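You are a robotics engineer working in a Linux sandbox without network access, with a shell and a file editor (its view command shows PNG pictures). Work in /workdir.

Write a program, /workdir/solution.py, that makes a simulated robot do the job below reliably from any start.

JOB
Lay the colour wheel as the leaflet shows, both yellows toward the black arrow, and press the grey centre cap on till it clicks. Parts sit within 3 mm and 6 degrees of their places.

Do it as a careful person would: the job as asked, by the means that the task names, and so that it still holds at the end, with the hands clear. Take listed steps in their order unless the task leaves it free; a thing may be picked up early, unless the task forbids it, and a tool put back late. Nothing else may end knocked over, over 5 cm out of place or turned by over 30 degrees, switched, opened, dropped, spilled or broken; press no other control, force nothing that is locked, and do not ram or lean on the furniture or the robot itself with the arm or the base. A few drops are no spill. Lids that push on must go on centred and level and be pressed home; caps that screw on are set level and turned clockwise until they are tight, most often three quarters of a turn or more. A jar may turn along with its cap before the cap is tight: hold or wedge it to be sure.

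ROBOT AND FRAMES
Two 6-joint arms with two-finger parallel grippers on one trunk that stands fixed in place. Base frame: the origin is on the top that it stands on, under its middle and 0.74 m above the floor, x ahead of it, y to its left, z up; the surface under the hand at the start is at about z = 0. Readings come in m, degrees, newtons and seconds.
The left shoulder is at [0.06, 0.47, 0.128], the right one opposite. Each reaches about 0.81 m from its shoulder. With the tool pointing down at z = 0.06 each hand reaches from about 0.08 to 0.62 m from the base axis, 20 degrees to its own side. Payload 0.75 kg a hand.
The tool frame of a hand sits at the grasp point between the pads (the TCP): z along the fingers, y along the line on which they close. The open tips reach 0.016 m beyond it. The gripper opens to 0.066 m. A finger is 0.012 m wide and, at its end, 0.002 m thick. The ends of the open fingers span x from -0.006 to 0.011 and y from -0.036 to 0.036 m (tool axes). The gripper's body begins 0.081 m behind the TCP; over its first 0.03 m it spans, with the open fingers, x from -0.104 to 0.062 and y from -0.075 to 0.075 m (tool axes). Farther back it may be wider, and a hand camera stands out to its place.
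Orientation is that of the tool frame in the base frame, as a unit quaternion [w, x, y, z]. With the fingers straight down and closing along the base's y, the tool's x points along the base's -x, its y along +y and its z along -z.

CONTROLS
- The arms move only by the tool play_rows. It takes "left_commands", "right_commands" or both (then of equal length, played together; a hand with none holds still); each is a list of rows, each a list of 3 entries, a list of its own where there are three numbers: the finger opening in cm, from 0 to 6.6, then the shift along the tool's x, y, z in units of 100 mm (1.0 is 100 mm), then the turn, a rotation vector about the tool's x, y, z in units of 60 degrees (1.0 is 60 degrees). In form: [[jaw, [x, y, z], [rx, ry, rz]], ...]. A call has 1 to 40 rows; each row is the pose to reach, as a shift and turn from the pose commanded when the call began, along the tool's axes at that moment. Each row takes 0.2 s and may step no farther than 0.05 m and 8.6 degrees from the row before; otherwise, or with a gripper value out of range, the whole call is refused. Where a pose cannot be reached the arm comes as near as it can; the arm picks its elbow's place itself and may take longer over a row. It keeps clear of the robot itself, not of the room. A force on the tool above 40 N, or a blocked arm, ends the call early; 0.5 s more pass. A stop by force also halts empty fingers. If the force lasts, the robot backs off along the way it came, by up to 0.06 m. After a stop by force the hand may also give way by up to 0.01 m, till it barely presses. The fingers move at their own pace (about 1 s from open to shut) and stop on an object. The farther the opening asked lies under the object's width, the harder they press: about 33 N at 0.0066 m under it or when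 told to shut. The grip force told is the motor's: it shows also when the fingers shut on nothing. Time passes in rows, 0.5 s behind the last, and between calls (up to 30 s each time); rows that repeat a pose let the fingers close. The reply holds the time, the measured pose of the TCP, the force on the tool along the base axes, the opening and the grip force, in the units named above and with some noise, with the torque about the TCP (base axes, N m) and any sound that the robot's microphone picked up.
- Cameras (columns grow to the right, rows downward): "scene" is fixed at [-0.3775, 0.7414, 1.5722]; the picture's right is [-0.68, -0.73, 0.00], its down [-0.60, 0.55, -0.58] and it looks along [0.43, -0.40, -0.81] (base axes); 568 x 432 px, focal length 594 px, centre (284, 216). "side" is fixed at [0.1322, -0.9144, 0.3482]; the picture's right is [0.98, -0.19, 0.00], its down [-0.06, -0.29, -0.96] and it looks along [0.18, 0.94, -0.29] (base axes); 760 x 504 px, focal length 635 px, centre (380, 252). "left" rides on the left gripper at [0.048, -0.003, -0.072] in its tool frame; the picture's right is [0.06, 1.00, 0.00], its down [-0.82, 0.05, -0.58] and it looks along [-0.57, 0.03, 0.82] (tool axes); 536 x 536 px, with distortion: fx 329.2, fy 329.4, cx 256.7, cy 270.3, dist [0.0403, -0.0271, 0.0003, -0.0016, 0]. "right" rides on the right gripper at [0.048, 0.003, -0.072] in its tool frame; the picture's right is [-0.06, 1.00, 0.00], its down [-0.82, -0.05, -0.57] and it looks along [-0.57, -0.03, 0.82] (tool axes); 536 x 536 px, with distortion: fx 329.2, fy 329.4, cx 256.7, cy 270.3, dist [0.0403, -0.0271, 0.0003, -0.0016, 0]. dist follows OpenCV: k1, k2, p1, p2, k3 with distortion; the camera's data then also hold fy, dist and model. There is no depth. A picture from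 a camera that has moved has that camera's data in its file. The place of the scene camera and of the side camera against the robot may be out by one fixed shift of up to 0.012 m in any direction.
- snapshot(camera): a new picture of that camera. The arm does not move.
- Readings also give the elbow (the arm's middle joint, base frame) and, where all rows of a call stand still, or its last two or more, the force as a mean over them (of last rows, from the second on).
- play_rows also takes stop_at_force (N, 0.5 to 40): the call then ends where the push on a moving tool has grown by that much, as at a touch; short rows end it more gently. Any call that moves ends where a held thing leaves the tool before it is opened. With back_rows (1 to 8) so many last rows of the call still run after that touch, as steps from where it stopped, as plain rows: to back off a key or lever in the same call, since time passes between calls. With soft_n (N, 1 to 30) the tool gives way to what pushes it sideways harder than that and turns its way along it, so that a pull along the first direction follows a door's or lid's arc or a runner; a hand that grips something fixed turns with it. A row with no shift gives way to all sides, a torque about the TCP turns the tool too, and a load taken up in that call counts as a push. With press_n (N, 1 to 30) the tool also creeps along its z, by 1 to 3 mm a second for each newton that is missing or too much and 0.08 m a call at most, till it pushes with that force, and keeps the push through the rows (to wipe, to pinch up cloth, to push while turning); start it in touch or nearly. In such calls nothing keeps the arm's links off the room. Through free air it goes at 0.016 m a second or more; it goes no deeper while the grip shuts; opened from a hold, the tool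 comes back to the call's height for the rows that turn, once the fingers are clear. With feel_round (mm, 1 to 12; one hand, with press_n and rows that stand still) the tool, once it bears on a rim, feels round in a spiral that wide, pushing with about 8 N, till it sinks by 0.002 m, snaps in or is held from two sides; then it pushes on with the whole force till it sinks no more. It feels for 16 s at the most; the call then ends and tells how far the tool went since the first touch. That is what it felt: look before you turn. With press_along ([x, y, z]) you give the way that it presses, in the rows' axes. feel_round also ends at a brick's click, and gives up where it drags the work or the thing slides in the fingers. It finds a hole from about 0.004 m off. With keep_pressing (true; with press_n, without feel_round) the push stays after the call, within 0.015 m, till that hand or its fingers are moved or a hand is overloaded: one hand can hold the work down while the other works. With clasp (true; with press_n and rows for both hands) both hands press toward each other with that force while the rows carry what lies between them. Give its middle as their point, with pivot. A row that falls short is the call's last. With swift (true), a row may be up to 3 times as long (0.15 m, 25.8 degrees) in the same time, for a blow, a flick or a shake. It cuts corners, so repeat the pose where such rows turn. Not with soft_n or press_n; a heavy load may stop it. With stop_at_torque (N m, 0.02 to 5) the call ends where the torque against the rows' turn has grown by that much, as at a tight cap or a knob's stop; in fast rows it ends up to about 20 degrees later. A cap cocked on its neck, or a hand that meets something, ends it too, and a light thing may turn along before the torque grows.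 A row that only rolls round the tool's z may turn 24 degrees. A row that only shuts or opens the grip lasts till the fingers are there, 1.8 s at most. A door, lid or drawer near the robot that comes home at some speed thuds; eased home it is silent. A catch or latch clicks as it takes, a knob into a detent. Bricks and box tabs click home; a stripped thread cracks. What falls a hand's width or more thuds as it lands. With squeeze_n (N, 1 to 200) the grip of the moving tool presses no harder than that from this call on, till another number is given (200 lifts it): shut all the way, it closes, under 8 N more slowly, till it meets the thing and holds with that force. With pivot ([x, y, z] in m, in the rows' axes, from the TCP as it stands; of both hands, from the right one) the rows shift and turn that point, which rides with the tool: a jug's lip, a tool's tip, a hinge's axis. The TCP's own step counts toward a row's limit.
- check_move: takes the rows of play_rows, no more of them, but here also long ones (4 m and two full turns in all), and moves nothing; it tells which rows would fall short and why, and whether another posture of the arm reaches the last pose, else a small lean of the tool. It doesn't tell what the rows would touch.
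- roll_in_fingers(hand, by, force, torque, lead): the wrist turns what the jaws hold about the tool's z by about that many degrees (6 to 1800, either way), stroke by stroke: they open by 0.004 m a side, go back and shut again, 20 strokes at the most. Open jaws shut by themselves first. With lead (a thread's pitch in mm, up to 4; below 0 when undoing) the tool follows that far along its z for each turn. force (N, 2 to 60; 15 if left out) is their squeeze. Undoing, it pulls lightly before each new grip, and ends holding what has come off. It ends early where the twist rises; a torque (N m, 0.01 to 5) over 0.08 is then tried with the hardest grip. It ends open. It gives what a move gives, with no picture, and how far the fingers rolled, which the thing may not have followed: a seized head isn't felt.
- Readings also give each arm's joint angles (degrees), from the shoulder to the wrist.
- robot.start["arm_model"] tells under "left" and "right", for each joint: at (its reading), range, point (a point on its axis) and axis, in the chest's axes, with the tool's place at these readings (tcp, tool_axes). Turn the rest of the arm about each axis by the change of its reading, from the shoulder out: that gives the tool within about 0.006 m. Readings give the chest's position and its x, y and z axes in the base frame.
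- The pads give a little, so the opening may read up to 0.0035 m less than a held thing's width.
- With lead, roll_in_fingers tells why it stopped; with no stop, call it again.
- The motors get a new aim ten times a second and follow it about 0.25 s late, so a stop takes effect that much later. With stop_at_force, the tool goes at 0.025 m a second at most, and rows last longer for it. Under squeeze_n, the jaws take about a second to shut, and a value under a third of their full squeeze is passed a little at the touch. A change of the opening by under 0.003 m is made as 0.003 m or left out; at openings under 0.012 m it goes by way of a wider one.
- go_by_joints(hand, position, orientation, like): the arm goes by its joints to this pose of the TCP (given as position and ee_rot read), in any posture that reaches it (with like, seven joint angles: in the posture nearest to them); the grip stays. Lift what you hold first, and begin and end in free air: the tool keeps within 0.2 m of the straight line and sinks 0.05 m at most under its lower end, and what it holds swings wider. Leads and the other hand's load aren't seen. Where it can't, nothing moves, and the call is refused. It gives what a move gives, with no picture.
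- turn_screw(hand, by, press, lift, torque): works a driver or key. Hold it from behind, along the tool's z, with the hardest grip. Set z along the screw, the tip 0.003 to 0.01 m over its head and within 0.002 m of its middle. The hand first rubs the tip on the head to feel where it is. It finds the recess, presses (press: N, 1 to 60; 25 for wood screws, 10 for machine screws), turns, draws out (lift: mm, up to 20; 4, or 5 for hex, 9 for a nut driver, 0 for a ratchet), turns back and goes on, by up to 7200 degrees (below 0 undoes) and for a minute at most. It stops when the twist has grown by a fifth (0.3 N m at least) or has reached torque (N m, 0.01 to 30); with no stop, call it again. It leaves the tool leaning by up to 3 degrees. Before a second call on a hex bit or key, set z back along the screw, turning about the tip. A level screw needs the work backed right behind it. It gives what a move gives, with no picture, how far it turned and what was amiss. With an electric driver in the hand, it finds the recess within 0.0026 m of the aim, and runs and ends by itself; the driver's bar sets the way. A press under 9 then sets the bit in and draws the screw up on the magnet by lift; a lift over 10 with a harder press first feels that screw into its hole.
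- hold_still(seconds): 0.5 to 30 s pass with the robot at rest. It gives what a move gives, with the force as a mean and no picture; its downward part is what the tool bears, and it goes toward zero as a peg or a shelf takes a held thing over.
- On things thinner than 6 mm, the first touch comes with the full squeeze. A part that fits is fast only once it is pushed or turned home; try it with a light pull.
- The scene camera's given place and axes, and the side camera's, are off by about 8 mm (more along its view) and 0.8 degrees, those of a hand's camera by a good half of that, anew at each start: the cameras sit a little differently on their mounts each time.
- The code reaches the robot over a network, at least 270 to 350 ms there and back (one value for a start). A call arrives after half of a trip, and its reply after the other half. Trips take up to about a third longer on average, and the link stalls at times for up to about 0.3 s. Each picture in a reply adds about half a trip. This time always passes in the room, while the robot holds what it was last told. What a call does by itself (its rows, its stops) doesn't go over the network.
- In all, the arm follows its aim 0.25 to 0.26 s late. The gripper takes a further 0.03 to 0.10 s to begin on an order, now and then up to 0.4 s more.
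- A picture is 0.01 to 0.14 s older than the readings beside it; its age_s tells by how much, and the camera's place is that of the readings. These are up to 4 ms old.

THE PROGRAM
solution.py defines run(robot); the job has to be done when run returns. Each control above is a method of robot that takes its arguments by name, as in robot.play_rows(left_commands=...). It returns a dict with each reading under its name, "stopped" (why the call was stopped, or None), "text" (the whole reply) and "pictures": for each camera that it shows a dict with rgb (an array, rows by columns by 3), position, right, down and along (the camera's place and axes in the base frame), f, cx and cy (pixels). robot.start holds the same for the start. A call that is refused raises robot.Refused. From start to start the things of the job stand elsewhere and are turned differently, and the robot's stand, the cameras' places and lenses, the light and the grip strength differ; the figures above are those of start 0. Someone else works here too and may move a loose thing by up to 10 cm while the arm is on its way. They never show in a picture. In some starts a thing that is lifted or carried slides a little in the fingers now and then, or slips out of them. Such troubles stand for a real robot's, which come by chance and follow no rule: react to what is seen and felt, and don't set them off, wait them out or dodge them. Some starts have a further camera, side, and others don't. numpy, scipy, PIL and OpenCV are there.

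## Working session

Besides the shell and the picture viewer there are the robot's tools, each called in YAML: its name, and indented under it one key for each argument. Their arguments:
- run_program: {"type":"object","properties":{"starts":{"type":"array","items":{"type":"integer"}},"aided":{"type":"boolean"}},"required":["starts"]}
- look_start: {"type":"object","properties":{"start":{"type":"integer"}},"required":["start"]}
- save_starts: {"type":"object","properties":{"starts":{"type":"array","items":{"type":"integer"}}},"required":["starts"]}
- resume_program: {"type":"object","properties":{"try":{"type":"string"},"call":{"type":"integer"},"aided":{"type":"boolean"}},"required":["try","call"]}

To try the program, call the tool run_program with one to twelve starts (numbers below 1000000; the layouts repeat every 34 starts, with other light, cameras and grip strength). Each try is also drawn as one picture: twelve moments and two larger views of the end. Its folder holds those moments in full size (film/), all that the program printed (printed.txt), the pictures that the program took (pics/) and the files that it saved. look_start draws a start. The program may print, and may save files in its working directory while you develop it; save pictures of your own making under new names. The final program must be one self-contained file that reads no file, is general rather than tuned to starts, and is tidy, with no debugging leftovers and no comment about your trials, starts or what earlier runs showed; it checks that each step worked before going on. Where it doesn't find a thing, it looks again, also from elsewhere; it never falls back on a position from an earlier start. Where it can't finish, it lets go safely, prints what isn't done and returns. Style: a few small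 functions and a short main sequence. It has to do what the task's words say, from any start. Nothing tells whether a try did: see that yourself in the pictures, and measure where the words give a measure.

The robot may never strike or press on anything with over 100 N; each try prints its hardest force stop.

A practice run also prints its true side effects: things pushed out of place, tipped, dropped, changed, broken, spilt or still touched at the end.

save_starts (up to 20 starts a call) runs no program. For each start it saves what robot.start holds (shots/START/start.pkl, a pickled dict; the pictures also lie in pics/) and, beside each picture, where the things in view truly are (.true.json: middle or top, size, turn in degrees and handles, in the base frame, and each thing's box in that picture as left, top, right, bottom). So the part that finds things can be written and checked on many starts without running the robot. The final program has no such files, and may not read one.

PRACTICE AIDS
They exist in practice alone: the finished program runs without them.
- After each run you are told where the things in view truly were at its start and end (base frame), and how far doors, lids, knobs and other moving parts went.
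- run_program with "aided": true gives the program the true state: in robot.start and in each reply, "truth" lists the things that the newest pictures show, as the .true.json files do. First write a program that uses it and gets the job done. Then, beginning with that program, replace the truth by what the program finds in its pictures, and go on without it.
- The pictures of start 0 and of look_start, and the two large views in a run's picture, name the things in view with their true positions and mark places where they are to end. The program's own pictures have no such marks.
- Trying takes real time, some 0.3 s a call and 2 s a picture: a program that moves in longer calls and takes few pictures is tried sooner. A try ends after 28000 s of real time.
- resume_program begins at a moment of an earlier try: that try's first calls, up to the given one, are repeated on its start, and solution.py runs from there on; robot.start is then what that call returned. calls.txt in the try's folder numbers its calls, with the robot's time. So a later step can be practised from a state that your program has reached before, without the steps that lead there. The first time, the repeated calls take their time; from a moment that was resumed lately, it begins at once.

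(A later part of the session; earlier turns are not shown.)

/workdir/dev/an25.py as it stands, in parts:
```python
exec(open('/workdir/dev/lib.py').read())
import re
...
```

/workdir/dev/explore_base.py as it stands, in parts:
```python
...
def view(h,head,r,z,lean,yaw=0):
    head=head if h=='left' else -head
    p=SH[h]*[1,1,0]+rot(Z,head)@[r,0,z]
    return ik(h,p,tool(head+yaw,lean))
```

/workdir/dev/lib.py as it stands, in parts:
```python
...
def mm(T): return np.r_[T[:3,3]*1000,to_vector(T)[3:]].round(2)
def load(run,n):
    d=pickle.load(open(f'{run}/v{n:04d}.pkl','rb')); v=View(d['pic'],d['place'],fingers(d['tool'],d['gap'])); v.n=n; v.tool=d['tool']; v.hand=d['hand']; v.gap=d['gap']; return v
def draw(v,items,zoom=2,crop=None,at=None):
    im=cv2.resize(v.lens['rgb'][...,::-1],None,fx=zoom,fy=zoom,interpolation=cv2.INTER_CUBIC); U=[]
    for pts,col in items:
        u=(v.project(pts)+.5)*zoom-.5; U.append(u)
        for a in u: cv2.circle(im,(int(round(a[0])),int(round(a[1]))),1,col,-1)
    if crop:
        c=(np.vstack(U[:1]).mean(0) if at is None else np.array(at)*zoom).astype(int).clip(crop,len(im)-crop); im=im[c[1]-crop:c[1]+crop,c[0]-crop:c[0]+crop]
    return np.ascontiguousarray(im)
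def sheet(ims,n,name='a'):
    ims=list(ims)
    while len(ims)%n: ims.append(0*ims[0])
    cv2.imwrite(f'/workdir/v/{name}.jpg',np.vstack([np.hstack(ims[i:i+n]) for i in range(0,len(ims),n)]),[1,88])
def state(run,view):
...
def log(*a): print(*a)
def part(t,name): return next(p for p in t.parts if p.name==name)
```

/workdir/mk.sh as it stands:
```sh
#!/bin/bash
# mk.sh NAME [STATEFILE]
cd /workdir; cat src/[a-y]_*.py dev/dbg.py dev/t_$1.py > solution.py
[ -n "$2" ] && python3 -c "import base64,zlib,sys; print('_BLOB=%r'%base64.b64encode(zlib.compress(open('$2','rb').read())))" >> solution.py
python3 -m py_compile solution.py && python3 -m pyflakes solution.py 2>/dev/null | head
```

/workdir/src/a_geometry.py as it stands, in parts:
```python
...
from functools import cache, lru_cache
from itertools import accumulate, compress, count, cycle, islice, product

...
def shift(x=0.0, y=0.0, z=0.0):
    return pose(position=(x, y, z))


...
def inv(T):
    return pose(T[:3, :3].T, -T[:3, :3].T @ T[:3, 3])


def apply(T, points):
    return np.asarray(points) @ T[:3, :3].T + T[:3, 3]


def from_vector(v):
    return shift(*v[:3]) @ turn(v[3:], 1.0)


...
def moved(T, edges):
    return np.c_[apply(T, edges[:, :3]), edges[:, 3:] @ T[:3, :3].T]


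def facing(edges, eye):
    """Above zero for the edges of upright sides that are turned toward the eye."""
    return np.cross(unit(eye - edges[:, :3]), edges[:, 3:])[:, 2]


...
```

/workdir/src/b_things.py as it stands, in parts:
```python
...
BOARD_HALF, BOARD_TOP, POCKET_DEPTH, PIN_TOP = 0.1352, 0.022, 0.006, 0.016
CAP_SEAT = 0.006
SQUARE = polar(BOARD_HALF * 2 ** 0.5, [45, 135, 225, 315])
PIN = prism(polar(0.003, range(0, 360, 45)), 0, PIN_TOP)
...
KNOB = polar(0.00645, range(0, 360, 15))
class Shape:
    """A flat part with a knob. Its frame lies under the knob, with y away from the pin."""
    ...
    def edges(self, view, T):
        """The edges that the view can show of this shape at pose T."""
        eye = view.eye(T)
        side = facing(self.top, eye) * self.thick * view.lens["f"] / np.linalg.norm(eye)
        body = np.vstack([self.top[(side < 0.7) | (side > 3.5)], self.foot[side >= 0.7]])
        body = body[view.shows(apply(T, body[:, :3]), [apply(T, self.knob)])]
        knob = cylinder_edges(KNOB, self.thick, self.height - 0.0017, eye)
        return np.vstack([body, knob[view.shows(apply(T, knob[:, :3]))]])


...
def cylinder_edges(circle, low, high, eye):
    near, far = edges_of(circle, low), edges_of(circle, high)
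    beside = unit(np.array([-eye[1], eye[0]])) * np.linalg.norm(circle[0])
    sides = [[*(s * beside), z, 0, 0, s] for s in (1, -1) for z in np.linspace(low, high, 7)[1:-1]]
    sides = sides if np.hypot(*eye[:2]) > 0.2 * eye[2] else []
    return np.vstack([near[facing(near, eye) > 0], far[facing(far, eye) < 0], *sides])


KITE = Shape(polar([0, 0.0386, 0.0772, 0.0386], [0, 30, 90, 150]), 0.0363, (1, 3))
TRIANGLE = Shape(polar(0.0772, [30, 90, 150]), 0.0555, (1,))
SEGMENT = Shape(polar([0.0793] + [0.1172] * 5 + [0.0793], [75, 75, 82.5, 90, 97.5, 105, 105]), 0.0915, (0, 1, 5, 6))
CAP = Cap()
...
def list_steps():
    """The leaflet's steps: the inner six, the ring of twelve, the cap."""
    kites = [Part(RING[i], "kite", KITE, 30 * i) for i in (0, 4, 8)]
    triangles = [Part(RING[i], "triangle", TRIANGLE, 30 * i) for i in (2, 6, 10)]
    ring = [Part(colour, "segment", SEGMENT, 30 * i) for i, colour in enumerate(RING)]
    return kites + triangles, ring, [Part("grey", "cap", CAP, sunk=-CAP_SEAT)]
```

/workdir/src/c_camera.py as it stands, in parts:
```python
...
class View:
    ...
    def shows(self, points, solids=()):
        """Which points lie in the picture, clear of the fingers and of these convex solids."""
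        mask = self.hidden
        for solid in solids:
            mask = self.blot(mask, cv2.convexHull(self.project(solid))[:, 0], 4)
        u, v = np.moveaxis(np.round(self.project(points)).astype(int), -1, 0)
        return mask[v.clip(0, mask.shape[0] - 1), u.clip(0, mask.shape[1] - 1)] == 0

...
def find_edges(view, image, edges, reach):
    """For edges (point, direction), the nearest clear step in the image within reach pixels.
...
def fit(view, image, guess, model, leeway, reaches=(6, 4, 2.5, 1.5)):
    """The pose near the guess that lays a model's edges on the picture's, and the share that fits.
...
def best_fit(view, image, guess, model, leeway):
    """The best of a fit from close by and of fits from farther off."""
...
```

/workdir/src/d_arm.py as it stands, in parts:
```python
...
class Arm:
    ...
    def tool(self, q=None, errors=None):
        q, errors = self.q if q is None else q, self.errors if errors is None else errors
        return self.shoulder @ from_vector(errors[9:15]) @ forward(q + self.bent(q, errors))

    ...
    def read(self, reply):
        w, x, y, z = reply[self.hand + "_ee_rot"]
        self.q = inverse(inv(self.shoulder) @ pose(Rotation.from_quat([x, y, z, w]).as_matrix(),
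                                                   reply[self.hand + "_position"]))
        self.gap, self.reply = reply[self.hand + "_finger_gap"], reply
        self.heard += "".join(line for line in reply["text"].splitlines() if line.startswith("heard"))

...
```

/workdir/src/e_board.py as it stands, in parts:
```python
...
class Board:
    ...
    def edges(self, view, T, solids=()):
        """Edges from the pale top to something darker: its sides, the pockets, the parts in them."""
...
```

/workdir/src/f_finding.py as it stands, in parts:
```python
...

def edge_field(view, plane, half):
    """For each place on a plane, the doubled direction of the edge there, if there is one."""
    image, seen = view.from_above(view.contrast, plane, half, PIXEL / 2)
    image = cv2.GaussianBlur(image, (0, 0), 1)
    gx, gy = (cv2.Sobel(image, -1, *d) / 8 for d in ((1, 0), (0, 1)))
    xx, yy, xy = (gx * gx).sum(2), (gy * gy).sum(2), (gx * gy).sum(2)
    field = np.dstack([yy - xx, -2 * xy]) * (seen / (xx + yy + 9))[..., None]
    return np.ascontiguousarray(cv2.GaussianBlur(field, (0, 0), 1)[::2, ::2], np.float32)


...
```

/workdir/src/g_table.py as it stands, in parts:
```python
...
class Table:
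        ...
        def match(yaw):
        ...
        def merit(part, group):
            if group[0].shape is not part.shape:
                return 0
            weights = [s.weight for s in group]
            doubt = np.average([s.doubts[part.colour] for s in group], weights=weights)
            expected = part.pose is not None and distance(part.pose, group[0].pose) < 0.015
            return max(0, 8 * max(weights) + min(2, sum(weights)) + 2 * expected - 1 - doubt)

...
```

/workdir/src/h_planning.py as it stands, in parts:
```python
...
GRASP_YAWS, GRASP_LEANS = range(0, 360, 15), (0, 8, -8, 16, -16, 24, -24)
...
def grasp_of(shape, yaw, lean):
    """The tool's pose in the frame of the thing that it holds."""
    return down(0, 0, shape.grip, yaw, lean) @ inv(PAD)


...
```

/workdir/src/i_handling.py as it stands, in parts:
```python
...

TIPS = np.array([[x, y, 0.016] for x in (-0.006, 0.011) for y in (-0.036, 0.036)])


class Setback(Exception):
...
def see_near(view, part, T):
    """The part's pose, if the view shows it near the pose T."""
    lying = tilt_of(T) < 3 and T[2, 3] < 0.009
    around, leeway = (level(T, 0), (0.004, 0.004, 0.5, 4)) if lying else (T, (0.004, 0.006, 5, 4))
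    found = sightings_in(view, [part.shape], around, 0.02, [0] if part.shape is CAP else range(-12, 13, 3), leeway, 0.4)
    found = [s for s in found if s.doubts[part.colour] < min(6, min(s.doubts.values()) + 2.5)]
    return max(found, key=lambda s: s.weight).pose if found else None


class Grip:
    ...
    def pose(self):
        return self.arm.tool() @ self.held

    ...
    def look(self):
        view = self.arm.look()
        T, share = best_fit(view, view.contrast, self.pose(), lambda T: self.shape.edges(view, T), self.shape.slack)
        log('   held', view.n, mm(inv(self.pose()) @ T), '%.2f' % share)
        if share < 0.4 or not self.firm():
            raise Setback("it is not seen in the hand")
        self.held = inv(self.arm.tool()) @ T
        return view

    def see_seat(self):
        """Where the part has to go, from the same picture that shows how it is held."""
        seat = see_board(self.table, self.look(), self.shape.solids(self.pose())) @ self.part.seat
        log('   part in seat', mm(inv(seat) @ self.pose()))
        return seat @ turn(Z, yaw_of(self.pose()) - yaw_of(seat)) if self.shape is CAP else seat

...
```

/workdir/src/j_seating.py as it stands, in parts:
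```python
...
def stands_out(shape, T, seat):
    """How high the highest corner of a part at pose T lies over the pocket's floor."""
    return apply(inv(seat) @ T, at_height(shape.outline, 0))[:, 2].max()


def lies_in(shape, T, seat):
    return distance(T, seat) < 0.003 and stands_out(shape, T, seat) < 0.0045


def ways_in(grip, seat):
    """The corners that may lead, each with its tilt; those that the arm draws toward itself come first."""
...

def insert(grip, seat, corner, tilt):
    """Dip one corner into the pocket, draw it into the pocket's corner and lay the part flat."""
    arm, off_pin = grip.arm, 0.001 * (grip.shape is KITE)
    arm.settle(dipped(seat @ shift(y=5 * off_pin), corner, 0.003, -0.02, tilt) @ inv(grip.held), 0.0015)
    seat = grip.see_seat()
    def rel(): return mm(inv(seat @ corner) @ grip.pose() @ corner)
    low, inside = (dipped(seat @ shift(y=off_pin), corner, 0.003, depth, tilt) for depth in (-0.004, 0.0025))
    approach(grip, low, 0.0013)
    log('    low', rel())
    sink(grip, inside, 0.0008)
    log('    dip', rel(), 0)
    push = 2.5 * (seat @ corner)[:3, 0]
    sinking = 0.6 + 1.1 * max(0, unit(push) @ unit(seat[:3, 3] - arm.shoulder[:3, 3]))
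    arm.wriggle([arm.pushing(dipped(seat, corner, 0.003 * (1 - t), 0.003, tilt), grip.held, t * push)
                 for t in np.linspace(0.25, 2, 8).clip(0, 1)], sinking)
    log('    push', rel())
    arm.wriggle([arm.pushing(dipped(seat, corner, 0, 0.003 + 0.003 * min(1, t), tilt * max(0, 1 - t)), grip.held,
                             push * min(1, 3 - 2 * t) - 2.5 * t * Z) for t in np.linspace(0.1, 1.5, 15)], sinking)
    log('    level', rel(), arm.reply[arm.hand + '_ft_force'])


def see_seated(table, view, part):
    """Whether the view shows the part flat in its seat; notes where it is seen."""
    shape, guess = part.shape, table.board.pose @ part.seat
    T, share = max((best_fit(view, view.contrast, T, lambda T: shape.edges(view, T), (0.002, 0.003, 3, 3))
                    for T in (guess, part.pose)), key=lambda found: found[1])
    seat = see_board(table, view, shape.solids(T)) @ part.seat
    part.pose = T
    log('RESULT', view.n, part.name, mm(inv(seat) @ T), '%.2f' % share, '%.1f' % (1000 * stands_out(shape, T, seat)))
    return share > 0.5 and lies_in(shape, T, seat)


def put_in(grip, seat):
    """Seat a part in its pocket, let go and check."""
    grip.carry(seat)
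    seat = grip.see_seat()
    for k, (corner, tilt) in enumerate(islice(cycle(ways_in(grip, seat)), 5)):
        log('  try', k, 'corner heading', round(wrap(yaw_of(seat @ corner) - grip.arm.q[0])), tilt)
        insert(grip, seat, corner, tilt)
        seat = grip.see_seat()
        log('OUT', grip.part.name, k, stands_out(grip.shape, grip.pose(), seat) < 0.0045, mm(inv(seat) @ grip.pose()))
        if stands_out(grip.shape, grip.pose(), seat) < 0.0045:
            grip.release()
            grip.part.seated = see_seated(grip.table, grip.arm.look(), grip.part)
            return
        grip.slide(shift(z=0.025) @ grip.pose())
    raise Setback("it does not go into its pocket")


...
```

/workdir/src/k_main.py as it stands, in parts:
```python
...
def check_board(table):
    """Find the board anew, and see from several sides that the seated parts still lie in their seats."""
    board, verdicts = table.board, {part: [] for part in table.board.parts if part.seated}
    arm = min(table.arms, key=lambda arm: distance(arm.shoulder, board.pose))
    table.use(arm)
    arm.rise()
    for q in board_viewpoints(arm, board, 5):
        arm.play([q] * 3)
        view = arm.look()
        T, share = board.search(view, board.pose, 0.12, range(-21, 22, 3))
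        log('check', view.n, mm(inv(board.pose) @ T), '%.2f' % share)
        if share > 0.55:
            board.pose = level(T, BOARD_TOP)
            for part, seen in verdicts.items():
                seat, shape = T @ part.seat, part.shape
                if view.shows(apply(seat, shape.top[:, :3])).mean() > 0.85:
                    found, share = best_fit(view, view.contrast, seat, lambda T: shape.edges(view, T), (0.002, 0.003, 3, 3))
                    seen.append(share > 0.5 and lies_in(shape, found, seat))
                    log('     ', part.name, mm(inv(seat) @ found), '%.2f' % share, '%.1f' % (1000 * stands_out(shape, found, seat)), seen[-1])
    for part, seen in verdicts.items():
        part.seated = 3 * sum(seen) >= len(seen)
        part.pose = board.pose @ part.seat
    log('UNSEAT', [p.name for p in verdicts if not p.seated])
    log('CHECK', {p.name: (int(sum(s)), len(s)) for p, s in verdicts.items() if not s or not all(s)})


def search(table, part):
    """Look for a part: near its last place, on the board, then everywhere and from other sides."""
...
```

```bash
cd /workdir; cat > dev/held2.py <<'E'
exec(open('/workdir/dev/lib.py').read())
import re
SH={'kite':KITE,'triangle':TRIANGLE,'segment':SEGMENT,'cap':CAP}
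out=[]
for d in sorted(sum([glob.glob('/workdir/runs/%s*'%a) for a in sys.argv[1:]],[])):
    try: L=open(d+'/log.txt').read().split('\n')
    except: continue
    for l in L:
        m=re.match(r'(\w+ \w+) (left|right) (True|False) \[(.*?)\]',l)
        if m:
            name=m.group(1); shape=SH[name.split()[1]]; R=from_vector(np.r_[0,0,0,np.array(m.group(4).split(),float)])
            g=min((grasp_of(shape,y,le) for y in GRASP_YAWS for le in GRASP_LEANS),key=lambda g:np.abs(g[:3,:3]-R[:3,:3]).sum())
        m=re.match(r'  gap \S+ \S+ \[(.*)\]',l)
        if m:
            v=np.array(m.group(1).split(),float); v[:3]/=1000
            held=inv(from_vector(v)@g); held[1,3]=0
        m=re.match(r'   held (\d+) \[(.*)\] ([\d.]+)',l)
        if m:
            v=np.array(m.group(2).split(),float); v[:3]/=1000
            out.append((d,int(m.group(1)),name,held.copy(),held@from_vector(v),float(m.group(3)),g)); held=held@from_vector(v)
pickle.dump(out,open('/tmp/held.pkl','wb')); print(len(out))
E
python3 dev/held2.py 028 033 034
cat > /tmp/s.py <<'E'
exec(open('/workdir/dev/lib.py').read())
SH={'kite':KITE,'triangle':TRIANGLE,'segment':SEGMENT,'cap':CAP}
for d,n,name,h0,h1,s,g in pickle.load(open('/tmp/held.pkl','rb')):
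    if s>=0.62: continue
    v=load(d,n); shape=SH[name.split()[1]]; T=v.tool@h0; model=lambda T:shape.edges(v,T)
    res=[]
    for dz in (0,-.003,.003,-.006,.006,-.009):
      for dx in (0,-.003,.003):
        G=shift(z=dz)@v.tool@shift(x=dx)@h0
        F,sh=fit(v,v.contrast,G,model,shape.slack,(7,4,2.5,2,1.5)); res.append((sh,dz,dx,F))
    b=max(res,key=lambda r:r[0])
    print(d[14:],n,name,s,'->%.2f'%b[0],b[1:3],mm(inv(v.tool@h1)@b[3]).round(1),'nom',mm(g@inv(v.tool)@b[3]).round(1))
E
python3 /tmp/s.py
```

```text
1258
028_start34 157 amber segment 0.47 ->0.91 (0.006, 0.003) [ 0.7  2.5  2.  -0.1 -0.2  0.7] nom [ 2.5  3.5  3.7  0.3 -0.2  1. ]
033_start39 95 violet triangle 0.55 ->0.58 (-0.009, -0.003) [-2.  -3.8 -9.7 -3.6  2.2  0.3] nom [ 0.4 -0.1 -7.3 -2.7  0.4  0.7]
033_start41 91 green triangle 0.41 ->0.98 (-0.006, 0) [ 0.9  0.7 -3.1  1.2 -1.  -1.7] nom [ 0.4  1.8 -3.5  0.8 -0.8 -2.5]
033_start48 147 blue segment 0.51 ->0.92 (-0.003, -0.003) [ 1.6  0.7 -2.3 -0.3  0.2 -0.2] nom [ 0.8  0.5 -0.8  0.  -0.8  0. ]
033_start48 148 blue segment 0.51 ->0.94 (-0.003, -0.003) [ 1.6  0.7 -2.1 -0.5  0.2 -0.2] nom [ 0.7  0.4 -0.8 -0.  -1.  -0. ]
033_start48 149 blue segment 0.57 ->0.90 (-0.003, -0.003) [ 1.4  0.5 -1.8 -0.6  1.1 -0.1] nom [ 0.7  0.4 -0.8 -0.  -0.9 -0. ]
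034_start40 84 green triangle 0.56 ->0.61 (-0.006, 0.003) [-1.3 -0.7 -7.3 -0.3  0.5  0.2] nom [-0.6 -1.8 -9.2 -0.3  0.  -0.6]
034_start40 109 orange segment 0.48 ->0.78 (0.003, 0.003) [-2.4 -1.   1.8 -2.3 -1.4 -0. ] nom [-1.3 -2.   2.9 -1.8 -0.7 -0.3]
034_start40 159 blue segment 0.59 ->0.59 (0.003, 0) [-0.  -0.   0.1 -0.2  0.1  0. ] nom [-0.1 -0.2  1.2  0.3  0.1  0.6]
034_start42 150 indigo segment 0.49 ->0.72 (-0.003, 0.003) [ 1.7  4.4 -1.   0.  -0.4  2.1] nom [-0.9  0.7 -5.8 -0.9  0.2 -0. ]
034_start42 151 indigo segment 0.46 ->0.72 (0, 0.003) [ 1.5  4.   1.4  0.6 -0.6  2.7] nom [-0.6  0.2 -3.5 -0.7 -0.   0.1]
034_start42 152 indigo segment 0.53 ->0.75 (-0.003, 0.003) [ 1.4  4.6  0.3  0.3 -0.4  0.9] nom [-0.7  0.3 -5.3 -1.1  0.3 -2.5]
034_start42 153 indigo segment 0.5 ->0.72 (0, 0.003) [ 1.3  4.9  1.1  0.2 -1.1  0.2] nom [-0.4 -0.  -4.4 -1.1 -0.4 -2.6]
034_start42 154 indigo segment 0.38 ->0.84 (0, 0.003) [ 1.3  4.7  1.2  0.4 -1.   0.6] nom [-0.9 -0.3 -4.7 -1.1 -0.4 -1.4]
034_start44 87 green triangle 0.21 ->0.97 (0.003, -0.003) [-0.7 -2.9  4.5 -0.4 -0.6 -0.3] nom [-1.1 -4.4  2.4 -0.7 -0.6  0.4]
034_start46 66 blue kite 0.57 ->0.91 (0, -0.003) [ 1.8 -1.2 -1.8 -0.4 -0.8  0.1] nom [ 1.7 -0.5 -0.8 -0.5 -0.7  0.5]
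034_start46 67 blue kite 0.6 ->0.84 (0.003, -0.003) [ 1.1 -0.2  3.5  1.   2.  -0.1] nom [0.9 0.5 4.6 0.4 2.1 0.3]
034_start46 68 blue kite 0.6 ->0.81 (-0.003, -0.003) [ 1.8 -1.2 -1.8 -0.1 -1.   0. ] nom [ 1.6 -0.5 -0.7 -0.7 -0.8  0.4]
034_start46 69 blue kite 0.56 ->0.54 (0.003, -0.003) [ 3.  -1.6  1.5 -0.7  0.2  0.7] nom [ 3.1 -0.4  3.  -0.9  0.5  1.7]
034_start46 70 blue kite 0.47 ->0.50 (0.006, -0.003) [ 2.4 -0.7  6.3 -0.8  0.2  0.5] nom [ 2.6  0.6  7.8 -0.5  0.5  1.7]
034_start46 71 blue kite 0.55 ->0.83 (0, -0.003) [ 1.7 -1.2 -1.6 -0.2 -0.2  0. ] nom [ 1.5 -0.3  2.5  0.2 -0.6  0.6]
034_start46 72 blue kite 0.6 ->0.81 (0, -0.003) [ 1.3 -0.6  1.7  0.9  2.6 -0.2] nom [1.  0.3 5.8 1.4 2.6 0.4]
034_start46 73 blue kite 0.59 ->0.60 (0, -0.003) [ 1.5 -0.6  2.2 -0.1 -0.1  0. ] nom [ 2.3 -0.3  5.7  0.3  0.2  1. ]
034_start46 81 orange triangle 0.53 ->0.62 (0, -0.003) [ 1.9 -1.3 -2.6 -0.6 -0.2  0.4] nom [ 0.7 -3.5 -2.  -0.9  0.3  2.4]
034_start46 112 amber segment 0.45 ->0.37 (0.003, 0.003) [-0.5  0.6  2.7 -0.5 -0.1  2.3] nom [-0.1  1.2  2.6 -0.7 -0.3 -1.6]
034_start46 157 blue segment 0.51 ->0.86 (0, -0.003) [ 2.   0.7 -2.7 -0.3 -0.2 -0.3] nom [ 1.2 -0.7 -0.6  0.  -0.4 -0.1]
034_start46 158 blue segment 0.55 ->0.96 (0, -0.003) [ 1.9  0.6 -2.6 -0.3 -0.3 -0.2] nom [ 1.2 -0.8 -0.6  0.1 -0.7 -0. ]
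034_start46 159 blue segment 0.53 ->0.97 (-0.006, -0.003) [ 2.   0.6 -2.9 -0.5 -0.3 -0.2] nom [ 1.3 -0.8 -0.7  0.1 -0.5 -0. ]
034_start46 171 green segment 0.55 ->0.96 (-0.003, -0.003) [ 1.9  0.7 -2.6 -0.2 -0.3 -0.1] nom [ 1.1 -0.6 -2.4  0.4 -0.6  0.2]
034_start46 172 green segment 0.51 ->0.81 (0, -0.003) [ 1.8  0.4 -2.2 -0.8  2.2 -0.2] nom [ 0.9 -1.  -1.7 -0.   1.8  0.3]
034_start46 173 green segment 0.54 ->0.94 (0, -0.003) [ 1.8  0.5 -2.4 -0.4 -0.2 -0.3] nom [ 0.9 -0.8 -1.9  0.6 -0.6  0.2]
034_start47 120 orange segment 0.51 ->0.54 (0.006, -0.003) [-0.9 -0.9  7.3  0.4 -0.2 -0.7] nom [ 0.3 -3.4  6.  -2.2  0.1 -1.1]
034_start47 164 teal segment 0.6 ->0.60 (0, 0) [-0.   0.1 -0.1  0.2  0.1  0. ] nom [0.6 0.1 1.2 0.3 0.5 0.3]
034_start49 59 yellow kite 0.57 ->0.68 (0.006, 0.003) [-1.5  1.6  4.   2.7  1.2  0.3] nom [-0.4  0.   5.6  0.4  0.1  0.1]
034_start49 124 scarlet segment 0.61 ->0.80 (0.003, 0) [-1.  -0.2  1.8 -0.6  2.3 -0.2] nom [-0.3 -0.1 -0.1 -0.7  0.8  0.1]
```

```bash
cd /workdir; cat > /tmp/s.py <<'E'
exec(open('/workdir/dev/lib.py').read())
SH={'kite':KITE,'triangle':TRIANGLE,'segment':SEGMENT,'cap':CAP}
want={('034_start46',66),('034_start46',70),('034_start46',112),('034_start47',120),('033_start39',95),('034_start40',84),('034_start46',157),('034_start49',59)}
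ims=[]
for d,n,name,h0,h1,s,g in pickle.load(open('/tmp/held.pkl','rb')):
    if (d[14:],n) not in want: continue
    v=load(d,n); shape=SH[name.split()[1]]; T=v.tool@h1
    e=moved(T,shape.edges(v,T)); st,no,fo=find_edges(v,v.contrast,e,1.5)
    im=draw(v,[(e[:,:3],(0,255,0)),(e[~fo,:3],(255,255,255))],2,250,(262,215)); cv2.putText(im,d[-2:]+' %d'%n,(5,20),0,.7,(255,255,255),2); ims.append(im)
sheet(ims,4)
E
python3 /tmp/s.py
```

```text
(no output)
```

View /workdir/v/a.jpg

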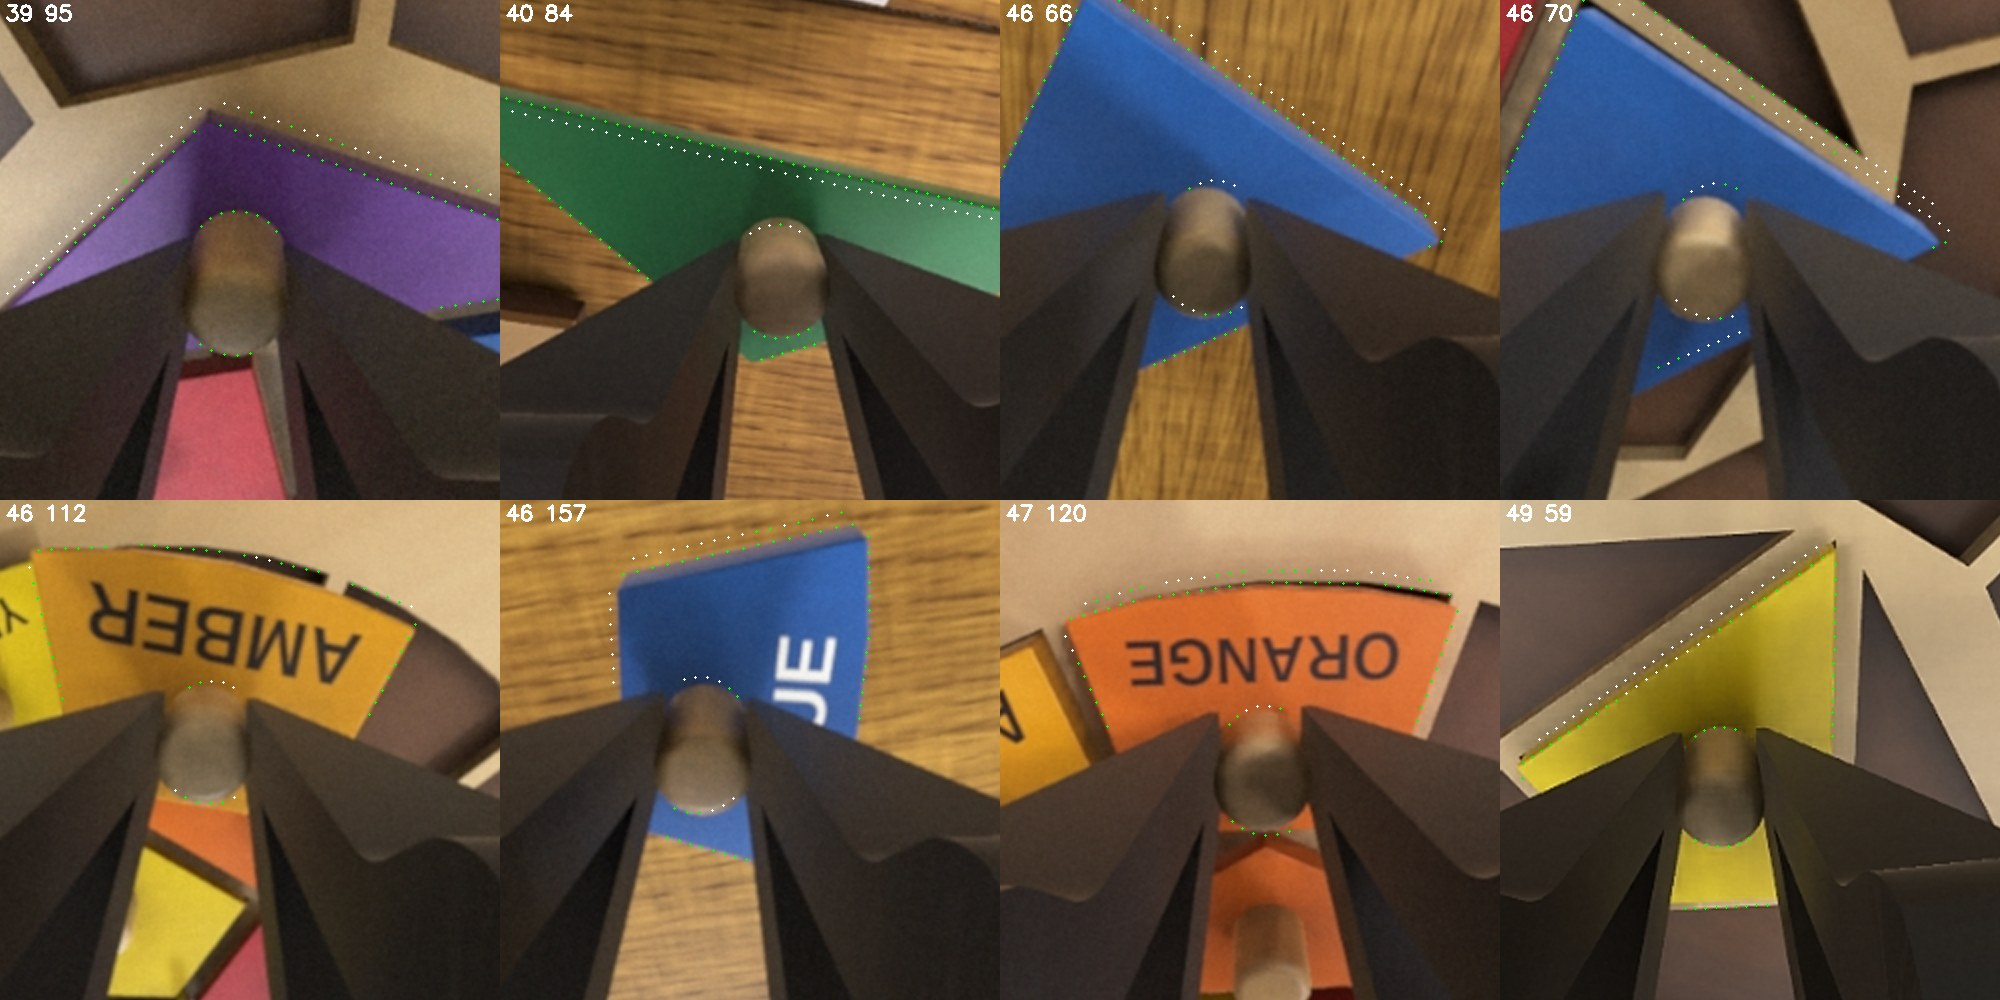

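```bash
cd /workdir; cp -r src /tmp/src_034; cat > dev/held3.py <<'E'
exec(open('/workdir/dev/lib.py').read())
SH={'kite':KITE,'triangle':TRIANGLE,'segment':SEGMENT,'cap':CAP}
mode=sys.argv[1]
old_edges=Shape.edges
def edges(self, view, T):
    eye = view.eye(T)
    sunk = np.clip(BOARD_TOP - T[2, 3], 0, POCKET_DEPTH) * (T[2, 3] > 0.009)
    side = facing(self.top, eye) * (self.thick - sunk) * view.lens["f"] / np.linalg.norm(eye)
    body = np.vstack([self.top[(side < 0.7) | (side > 3.5)], moved(shift(z=sunk), self.foot[side >= 0.7])])
    body = body[view.shows(apply(T, body[:, :3]), [apply(T, self.knob)])]
    knob = cylinder_edges(KNOB, self.thick, self.height - 0.0017, eye)
    return np.vstack([body, knob[view.shows(apply(T, knob[:, :3]))]])
if 's' in mode: Shape.edges=edges
SLIPS=[shift(x,0,z) for z,x in product((0,0.004,-0.004),(0,-0.003,0.003))] if 'm' in mode else [np.eye(4)]
res=[]; last=None
for d,n,name,h0,h1,s,g in pickle.load(open('/tmp/held.pkl','rb')):
    if not d[14:].startswith('034') : continue
    v=load(d,n); shape=SH[name.split()[1]]; model=lambda T:shape.edges(v,T)
    first=last is None or not np.allclose(last,h0,atol=1e-7); last=h1
    if first: held=h0
    best=None,-1; t0=time.time()
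    for k,slip in enumerate(SLIPS):
        f=best_fit(v,v.contrast,v.tool@slip@held,model,shape.slack)
        if f[1]>best[1]+0.08: best=f
        if best[1]>0.85: break
    new=inv(v.tool)@best[0]
    res.append((d[14:],n,name,first,s,best[1],k,mm(inv(held)@new),mm(g@new),best[0][2,3],time.time()-t0)); held=new
pickle.dump(res,open('/tmp/held_%s.pkl'%mode,'wb'))
S=np.array([r[5] for r in res]); print(mode,len(S),np.histogram(S,[0,.4,.5,.6,.7,.8,.9,1.01])[0],'time %.2f'%np.mean([r[-1] for r in res]))
for lab,sel in (('first',lambda r:r[3]),('air',lambda r:not r[3] and r[9]>0.03),('in',lambda r:not r[3] and r[9]<0.03)):
    D=np.array([r[7] for r in res if sel(r) and 'cap' not in r[2]]); print(' ',lab,len(D),'rms',np.sqrt((D**2).mean(0)),'p98',np.percentile(np.linalg.norm(D[:,:3],axis=1),[90,98,100]))
E
(python3 dev/held3.py o; python3 dev/held3.py m) > /tmp/o1 & (python3 dev/held3.py s; python3 dev/held3.py sm) > /tmp/o2; wait; cat /tmp/o1 /tmp/o2
```

```text
o 682 [  2   6  18  39  81 145 391] time 0.04
  first 190 rms [0.77 0.68 0.99 0.43 0.48 0.3 ] p98 [2.09 3.1  4.03]
  air 307 rms [0.22 0.18 0.46 0.37 0.36 0.74] p98 [0.69 1.82 3.55]
  in 159 rms [0.51 0.55 0.84 0.53 0.54 0.67] p98 [1.63 3.37 4.11]
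m 682 [  0   1   4  34  85 158 400] time 0.12
  first 190 rms [0.83 0.77 1.11 0.44 0.49 0.3 ] p98 [2.12 3.39 8.92]
  air 307 rms [0.15 0.15 0.53 0.38 0.41 0.77] p98 [0.68 1.88 4.75]
  in 159 rms [0.51 0.75 1.02 0.53 0.6  0.75] p98 [2.02 4.08 5.78]
s 682 [  3   6  15  19  83 155 401] time 0.04
  first 190 rms [0.77 0.68 0.99 0.43 0.48 0.3 ] p98 [2.09 3.1  4.03]
  air 307 rms [0.22 0.18 0.46 0.37 0.36 0.74] p98 [0.69 1.82 3.55]
  in 159 rms [0.59 0.59 0.88 0.38 0.43 0.66] p98 [2.01 2.63 3.91]
sm 682 [  0   1   1  14  83 166 417] time 0.12
  first 190 rms [0.83 0.77 1.11 0.44 0.49 0.3 ] p98 [2.12 3.39 8.92]
  air 307 rms [0.15 0.15 0.53 0.38 0.41 0.77] p98 [0.68 1.88 4.75]
  in 159 rms [0.62 0.78 1.1  0.41 0.48 0.76] p98 [2.28 3.91 5.37]
```

```bash
cd /workdir; python3 - <<'E'
s=open('dev/held3.py').read()
s=s.replace("        if f[1]>best[1]+0.08: best=f\n","        merit=lambda f:f[1]-25*np.linalg.norm((f[0]-v.tool@held)[:3,3])\n        if (best[0] is None or merit(f)>merit(best)) if 'd' in mode else f[1]>best[1]+0.08: best=f\n")
open('dev/held3.py','w').write(s)
E
python3 dev/held3.py smd; python3 - <<'E'
import pickle,numpy as np
np.set_printoptions(precision=1,suppress=True,linewidth=200)
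for m in ('sm','smd'):
  print(m)
  for r in pickle.load(open('/tmp/held_%s.pkl'%m,'rb')):
    if np.linalg.norm(r[7][:3])>3.4 or r[5]<0.62: print(r[:4],r[4],'%.2f'%r[5],r[7],r[8],'%.0f'%(1000*r[9]))
E
```

```text
smd 682 [  0   0   2  12  79 174 415] time 0.11
  first 190 rms [0.83 0.77 1.1  0.46 0.55 0.3 ] p98 [2.14 3.39 8.92]
  air 307 rms [0.21 0.17 0.47 0.38 0.45 0.76] p98 [0.73 1.88 2.98]
  in 159 rms [0.65 0.73 1.25 0.43 0.55 0.74] p98 [2.33 4.57 5.9 ]
sm
('034_start40', 84, 'green triangle', True) 0.56 0.97 [ 1.7 -5.8  6.6 -0.1 -0.3 -0.6] [ 1.1 -3.6  3.1  0.1 -0.2 -0.7] 64
('034_start40', 109, 'orange segment', True) 0.48 0.78 [-2.6 -3.4  3.2 -1.7 -0.6 -0. ] [-1.3 -2.   2.9 -1.9 -0.7 -0.3] 63
('034_start40', 126, 'scarlet segment', True) 0.64 0.60 [ 0.3 -0.7 -0.4  0.1  0.   0.7] [ 0.2 -0.5 -1.3  0.1  0.1  0.6] 61
('034_start42', 87, 'violet triangle', False) 0.93 0.83 [-1.4 -3.4  1.3 -0.1 -0.6 -0.5] [-1.7 -4.5  1.  -0.1 -1.1 -0.2] 15
('034_start42', 150, 'indigo segment', False) 0.49 0.77 [ 1.1  3.5 -1.5  0.3 -0.7  2.6] [-0.9  0.8 -6.  -0.7 -0.4 -0.1] 21
('034_start44', 87, 'green triangle', False) 0.21 0.97 [-1.2 -2.9  4.3 -0.  -0.6 -0.1] [-1.1 -4.3  2.5 -0.7 -0.6  0.4] 18
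('034_start45', 66, 'blue kite', True) 0.98 0.96 [-2.2  0.1  3.2 -0.2 -0.4  0. ] [-2.5  0.1  2.9 -0.6 -0.5 -0.3] 62
('034_start46', 67, 'blue kite', False) 0.6 0.80 [-0.6  0.8  4.6  1.2  2.5 -0.2] [1.  0.4 3.9 0.7 1.8 0.3] 67
('034_start46', 69, 'blue kite', False) 0.56 0.48 [-0.4  0.9  1.6 -0.8 -0.2  1.3] [ 0.6  1.2  4.9 -0.   2.4  1.6] 27
('034_start46', 70, 'blue kite', False) 0.47 0.53 [ 0.1 -0.1  0.5 -0.7 -0.  -0.2] [ 0.7  1.1  5.4 -0.8  2.4  1.4] 50
('034_start46', 81, 'orange triangle', False) 0.53 0.78 [ 2.3 -3.1 -0.1 -0.4 -0.1  0.7] [ 2.2 -3.9 -3.1 -0.6  0.1  2.8] 15
('034_start47', 78, 'violet triangle', True) 0.93 0.93 [-1.8 -1.   3.5 -1.1  0.4  0.2] [-1.5 -0.7  3.  -1.1  0.2  0.3] 62
('034_start47', 87, 'violet triangle', False) 0.66 0.85 [ 0.5  2.  -3.   0.1  0.1 -0.5] [-0.3  1.3 -2.  -0.9 -0.2 -0.5] 13
('034_start47', 93, 'green triangle', False) 0.91 0.91 [ 0.9 -2.5  2.1 -0.5  0.5  0.6] [ 1.1 -0.3  2.2 -0.8  0.5  0.5] 18
('034_start47', 120, 'orange segment', False) 0.51 0.65 [ 0.1 -2.8 -3.6  0.1  0.  -1.4] [ 0.7 -4.7 -4.2 -2.   0.2 -1.4] 17
smd
('034_start40', 84, 'green triangle', True) 0.56 0.97 [ 1.7 -5.8  6.6 -0.1 -0.3 -0.6] [ 1.1 -3.6  3.1  0.1 -0.2 -0.7] 64
('034_start40', 109, 'orange segment', True) 0.48 0.78 [-2.6 -3.4  3.2 -1.7 -0.6 -0. ] [-1.3 -2.   2.9 -1.9 -0.7 -0.3] 63
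('034_start42', 87, 'violet triangle', False) 0.93 0.89 [ 0.1 -2.5  4.   0.3 -0.1 -0.3] [-0.3 -3.5  3.5  0.1 -1.   0. ] 17
('034_start42', 150, 'indigo segment', False) 0.49 0.75 [ 1.2  3.6 -1.4  0.5 -0.6  2.5] [-0.8  0.8 -6.  -0.6  0.1 -0.1] 21
('034_start44', 87, 'green triangle', False) 0.21 0.97 [-1.2 -2.9  4.3 -0.  -0.6 -0.1] [-1.1 -4.3  2.5 -0.7 -0.6  0.4] 18
('034_start45', 66, 'blue kite', True) 0.98 0.96 [-2.2  0.1  3.2 -0.2 -0.4  0. ] [-2.5  0.1  2.9 -0.6 -0.5 -0.3] 62
('034_start46', 69, 'blue kite', False) 0.56 0.72 [-1.6  1.  -4.3  0.4 -0.1  0.6] [ 0.1  0.5 -5.1 -0.  -1.   1.1] 17
('034_start46', 70, 'blue kite', False) 0.47 0.53 [ 2.6 -1.4  0.6 -0.4 -0.2  0.8] [ 2.7 -0.9 -4.5 -0.5 -1.2  1.9] 40
('034_start46', 73, 'blue kite', False) 0.59 1.00 [-0.2  1.   5.8  0.3  0.2  0.4] [ 1.9 -0.5  2.3  0.3 -0.5  1.1] 17
('034_start46', 81, 'orange triangle', False) 0.53 0.78 [ 2.3 -3.1 -0.1 -0.4 -0.1  0.7] [ 2.2 -3.9 -3.1 -0.6  0.1  2.8] 15
('034_start47', 78, 'violet triangle', True) 0.93 0.93 [-1.8 -1.   3.5 -1.1  0.4  0.2] [-1.5 -0.7  3.  -1.1  0.2  0.3] 62
('034_start47', 87, 'violet triangle', False) 0.66 0.90 [ 0.8  2.  -2.8  0.4  0.9 -0.2] [-0.1  1.3 -1.8 -0.6  0.6 -0.2] 13
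('034_start47', 93, 'green triangle', False) 0.91 0.91 [ 0.9 -2.5  2.1 -0.5  0.5  0.6] [ 1.1 -0.3  2.2 -0.8  0.5  0.5] 18
('034_start47', 120, 'orange segment', False) 0.51 0.57 [ 0.4 -0.8 -0.3 -0.5  0.3 -0.8] [ 1.1 -2.5 -1.  -2.5  0.5 -0.7] 20
```

```bash
cd /workdir; python3 - <<'E'
import re
p='src/b_things.py'; s=open(p).read()
old=s[s.index('        """The edges that the view can show of this shape at pose T."""'):s.index('        body = body[view.shows(apply(T, body[:, :3]), [apply(T, self.knob)])]')]
new='''        """The edges that the view can show of this shape at pose T; a pocket hides its foot."""
        eye, sunk = view.eye(T), np.clip(BOARD_TOP - T[2, 3], 0, POCKET_DEPTH) * (T[2, 3] > TABLE_SLACK)
        side = facing(self.top, eye) * (self.thick - sunk) * view.lens["f"] / np.linalg.norm(eye)
        body = np.vstack([self.top[(side < 0.7) | (side > 3.5)], moved(shift(z=sunk), self.foot[side >= 0.7])])
'''
s=s.replace(old,new).replace("CAP_SEAT = 0.006\n","CAP_SEAT, TABLE_SLACK = 0.006, 0.009\n"); open(p,'w').write(s)
p='src/i_handling.py'; s=open(p).read()
s=s.replace("T[2, 3] < 0.009","T[2, 3] < TABLE_SLACK")
s=s.replace('''        view = self.arm.look()
        T, share = best_fit(view, view.contrast, self.pose(), lambda T: self.shape.edges(view, T), self.shape.slack)
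''','''        """See how the part sits in the fingers; it may have slid."""
        view, T, share = self.arm.look(), None, 0
        for slip in SLIPS:
            found = locate(view, self.shape, self.arm.tool() @ slip @ self.held, self.shape.slack)
            T, share = found if found[1] > share + 0.08 else (T, share)
            if share > 0.85:
                break
''').replace("log('   held', view.n, mm(inv(self.pose()) @ T), '%.2f' % share)","log('   held', view.n, T is not None and mm(inv(self.pose()) @ T), '%.2f' % share)")
s=s.replace("for y in (-0.036, 0.036)])\n","for y in (-0.036, 0.036)])\nSLIPS = [shift(x, 0, z) for z, x in product((0, 0.004, -0.004), (0, -0.003, 0.003))]\n")
open(p,'w').write(s)
p='src/f_finding.py'; s=open(p).read()
s=s.replace('''def edge_field(''','''def locate(view, shape, guess, leeway=(0.002, 0.003, 3, 3)):
    """The shape's pose near a guess, and the share of its edges that fit."""
    return best_fit(view, view.contrast, guess, lambda T: shape.edges(view, T), leeway)


def edge_field(''',1); open(p,'w').write(s)
p='src/j_seating.py'; s=open(p).read()
s=s.replace('''max((best_fit(view, view.contrast, T, lambda T: shape.edges(view, T), (0.002, 0.003, 3, 3))
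                    for T in (guess, part.pose)), key=lambda found: found[1])''','''max((locate(view, shape, T) for T in (guess, part.pose)), key=lambda found: found[1])'''); open(p,'w').write(s)
p='src/k_main.py'; s=open(p).read()
s=s.replace("best_fit(view, view.contrast, seat, lambda T: shape.edges(view, T), (0.002, 0.003, 3, 3))","locate(view, shape, seat)"); open(p,'w').write(s)
E
cat > dev/chk.py <<'E'
exec(open('/workdir/dev/lib.py').read())
import re
old=[];new=[]
for d in sorted(glob.glob('/workdir/runs/%s*'%sys.argv[1])):
    L=open(d+'/log.txt').read().split('\n'); T=None
    for i,l in enumerate(L):
        m=re.match(r'check (\d+) .* ([\d.]+)$',l)
        if m:
            n=int(m.group(1)); v=load(d,n); t=state(d,n)
            names=[]
            for k in L[i+1:]:
                mm_=re.match(r'      (\w+ \w+) \[.*\] ([\d.]+) (\S+) (\w+)',k)
                if not mm_: break
                names.append(mm_.groups())
            if not names: continue
            for nm in names: part(t,nm[0]).seated=True
            T,sh=t.board.search(v,t.board.pose,0.03,range(-3,4,3))
            for nm,s,so,ok in names:
                p=part(t,nm); seat=T@p.seat; F,sh=locate(v,p.shape,seat)
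                old.append((float(s),float(so),ok=='True')); new.append((sh,1000*stands_out(p.shape,F,seat),sh>.5 and lies_in(p.shape,F,seat)))
for a in (np.array(old),np.array(new)): print(len(a),'share',np.percentile(a[:,0],[2,10,50]),'out',np.percentile(a[:,1],[2,10,50,90,98]),'ok %.3f'%a[:,2].mean())
E
python3 dev/chk.py 034
```

```text
1381 share [0.59 0.66 0.78] out [-2.64 -0.2   1.1   2.6   4.1 ] ok 0.970
1381 share [0.63 0.75 0.89] out [-2.43 -0.63  1.11  2.67  3.99] ok 0.974
```

```bash
cd /workdir; grep -n -A200 "== state.*lime" runs/034_start49/log.txt | grep -v "      \|check\|board\|held" | cut -c1-120 | head -64
```

```text
428:== state 682 lime segment
429-lime segment right True [-118.71 -118.71  -16.68] [  48.   58.   42.   -9.   63. -154.]
430-  seen 170 [ 0.2  -0.53  1.28 -0.46 -0.07 -0.  ] abs [ 389.44 -323.17    1.26]
431-  gap 0.0115 32.4 [-0.06 -1.69  0.13 -0.24 -0.02  0.02]
435-   part in seat [-0.25  0.54 52.36 -0.12  0.45 -0.17]
436-  try 0 corner heading -165 9
439-   part in seat [-1.67  3.13 29.86  6.91  5.63 -0.26]
440-    low [-4.13 -0.14  8.04 -0.11  9.05 -0.01]
441-    dip [-4.81  0.18  3.82  0.06  9.26  0.33] 0
442-    push [-1.69 -0.72  1.46  0.16  9.14  0.51]
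443-    level [ 0.22 -1.45  2.98 -0.13  0.14 -0.06] [-12.3, -14.2, 2.5]
446-   part in seat [-0.88  1.35  4.73 -0.27  0.33  0.91]
447-OUT lime segment 0 False [-0.88  1.35  4.73 -0.27  0.33  0.91]
448-  try 1 corner heading 120 9
451-   part in seat [ 2.11  5.35 29.96  7.52 -5.36  0.63]
452-    low [-3.09  0.51  9.64  0.12  8.89 -0.07]
453-    dip [-2.69 -0.35  3.88 -0.1   8.96  0.17] 0
454-    push [-0.79 -1.12  3.93 -0.07  8.83 -0.06]
455-    level [ 0.19 -1.36  4.38 -0.23  0.1   0.2 ] [-2.0, 0.0, 4.3]
458-   part in seat [-1.36  1.86  5.09  0.15  0.31  0.4 ]
459-OUT lime segment 1 False [-1.36  1.86  5.09  0.15  0.31  0.4 ]
460-  try 2 corner heading -165 9
463-   part in seat [-2.49  2.87 29.31  7.03  4.97  0.8 ]
464-    low [-3.14  1.16 12.09  0.01  9.19 -0.02]
465-    dip [-3.72  1.72  3.41  0.14  9.24  0.05] 0
466-    push [-2.1   1.45  3.19  0.42  9.09  0.47]
467-    level [-0.87  0.22  3.97 -0.21  0.29 -0.15] [-10.7, -12.2, 0.6]
470-   part in seat [-0.34  2.1   4.56  0.12  0.59  1.35]
471-OUT lime segment 2 False [-0.34  2.1   4.56  0.12  0.59  1.35]
472-  try 3 corner heading 120 9
475-   part in seat [ 1.5   3.29 33.57  7.32 -5.37  0.69]
476-    low [-3.21 -0.44 11.55 -0.12  9.05  0.13]
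477-    dip [-4.42 -1.87  3.87 -0.31  9.23 -0.12] 0
478-    push [-1.99 -2.16  3.86 -0.34  8.96 -0.23]
479-    level [ 1.1  -0.82  4.1  -0.55  0.2   0.14] [1.2, 3.2, 4.4]
482-   part in seat [-1.    0.97  4.35  0.67  0.51  0.34]
483-OUT lime segment 3 False [-1.    0.97  4.35  0.67  0.51  0.34]
484-  try 4 corner heading -165 9
487-   part in seat [-1.52  4.61 30.6   7.64  5.5   0.02]
488-    low [-3.19  0.09  9.97  0.14  8.89  0.16]
489-    dip [-6.82  0.32  5.24 -0.04  9.76  0.14] 0
490-    push [-2.04  1.78  2.79  0.22  9.22  0.16]
491-    level [-1.03  0.72  3.99 -0.    0.41 -0.32] [1.0, 0.8, 3.5]
494-   part in seat [ 0.04  2.58  4.77  0.46  0.43 -0.27]
495-OUT lime segment 4 False [ 0.04  2.58  4.77  0.46  0.43 -0.27]
496-FAIL lime segment Setback('it does not go into its pocket') 183 ['', '']
558-UNSEAT []
559-CHECK {}
560-search lime segment right 0 188 192 [ 392.14 -320.92    2.37    0.12    0.2    97.26]
561-lime segment right True [ -63.14 -152.43   -8.87] [ 44.  59.  41.   6.  64. 153.]
562-  seen 193 [-0.31 -0.05 -0.82 -0.32 -0.03  0.04] abs [ 392.22 -321.23    1.55]
563-  gap 0.0115 33.1 [-0.82 -0.72  0.72 -0.13 -0.11  0.19]
567-   part in seat [ 1.67  1.09 49.93  0.12  0.48 -0.03]
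568-  try 0 corner heading -160 9
571-   part in seat [-0.89  3.28 31.24  6.85  5.49 -0.07]
572-    low [-4.11  0.49 10.06  0.14  8.86 -0.02]
573-    dip [-4.36  1.06  3.63  0.09  9.02 -0.04] 0
574-    push [-2.27  0.71  2.47  0.37  8.93  0.49]
575-    level [ 0.71  0.24  1.1  -0.07 -0.49 -0.14] [-3.6, -3.9, 5.0]
578-   part in seat [ 0.46  0.36  1.17 -0.48 -0.32 -0.03]
579-OUT lime segment 0 True [ 0.46  0.36  1.17 -0.48 -0.32 -0.03]
581-RESULT 198 lime segment [ 0.05  0.23  1.69 -1.79  0.06 -0.02] 0.99 2.1
```

```bash
cd /workdir; python3 - <<'E'
p='src/j_seating.py'; s=open(p).read()
s=s.replace("def insert(grip, seat, corner, tilt):","def insert(grip, seat, corner, tilt, deeper):")
s=s.replace("""    seat = grip.see_seat()
    def rel()""","""    seat = shift(z=-deeper) @ grip.see_seat()
    def rel()""")
s=s.replace("""    for k, (corner, tilt) in enumerate(islice(cycle(ways_in(grip, seat)), 5)):
        log(""","""    for deeper, (corner, tilt) in zip((0, 0.001, 0.0015, 0.002, 0.002), cycle(ways_in(grip, seat))):
        k = (0, 0.001, 0.0015, 0.002).index(deeper)
        log(""").replace("insert(grip, seat, corner, tilt)\n","insert(grip, seat, corner, tilt, deeper)\n")
open(p,'w').write(s)
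E
sed -i 's/count, cycle, islice, product/count, cycle, product/' src/a_geometry.py; ./mk.sh full; du -sh runs; df -h /workdir | tail -1
```

```text
6.0G	runs
/dev/vda        252G  7.7G   74G  10% /
```

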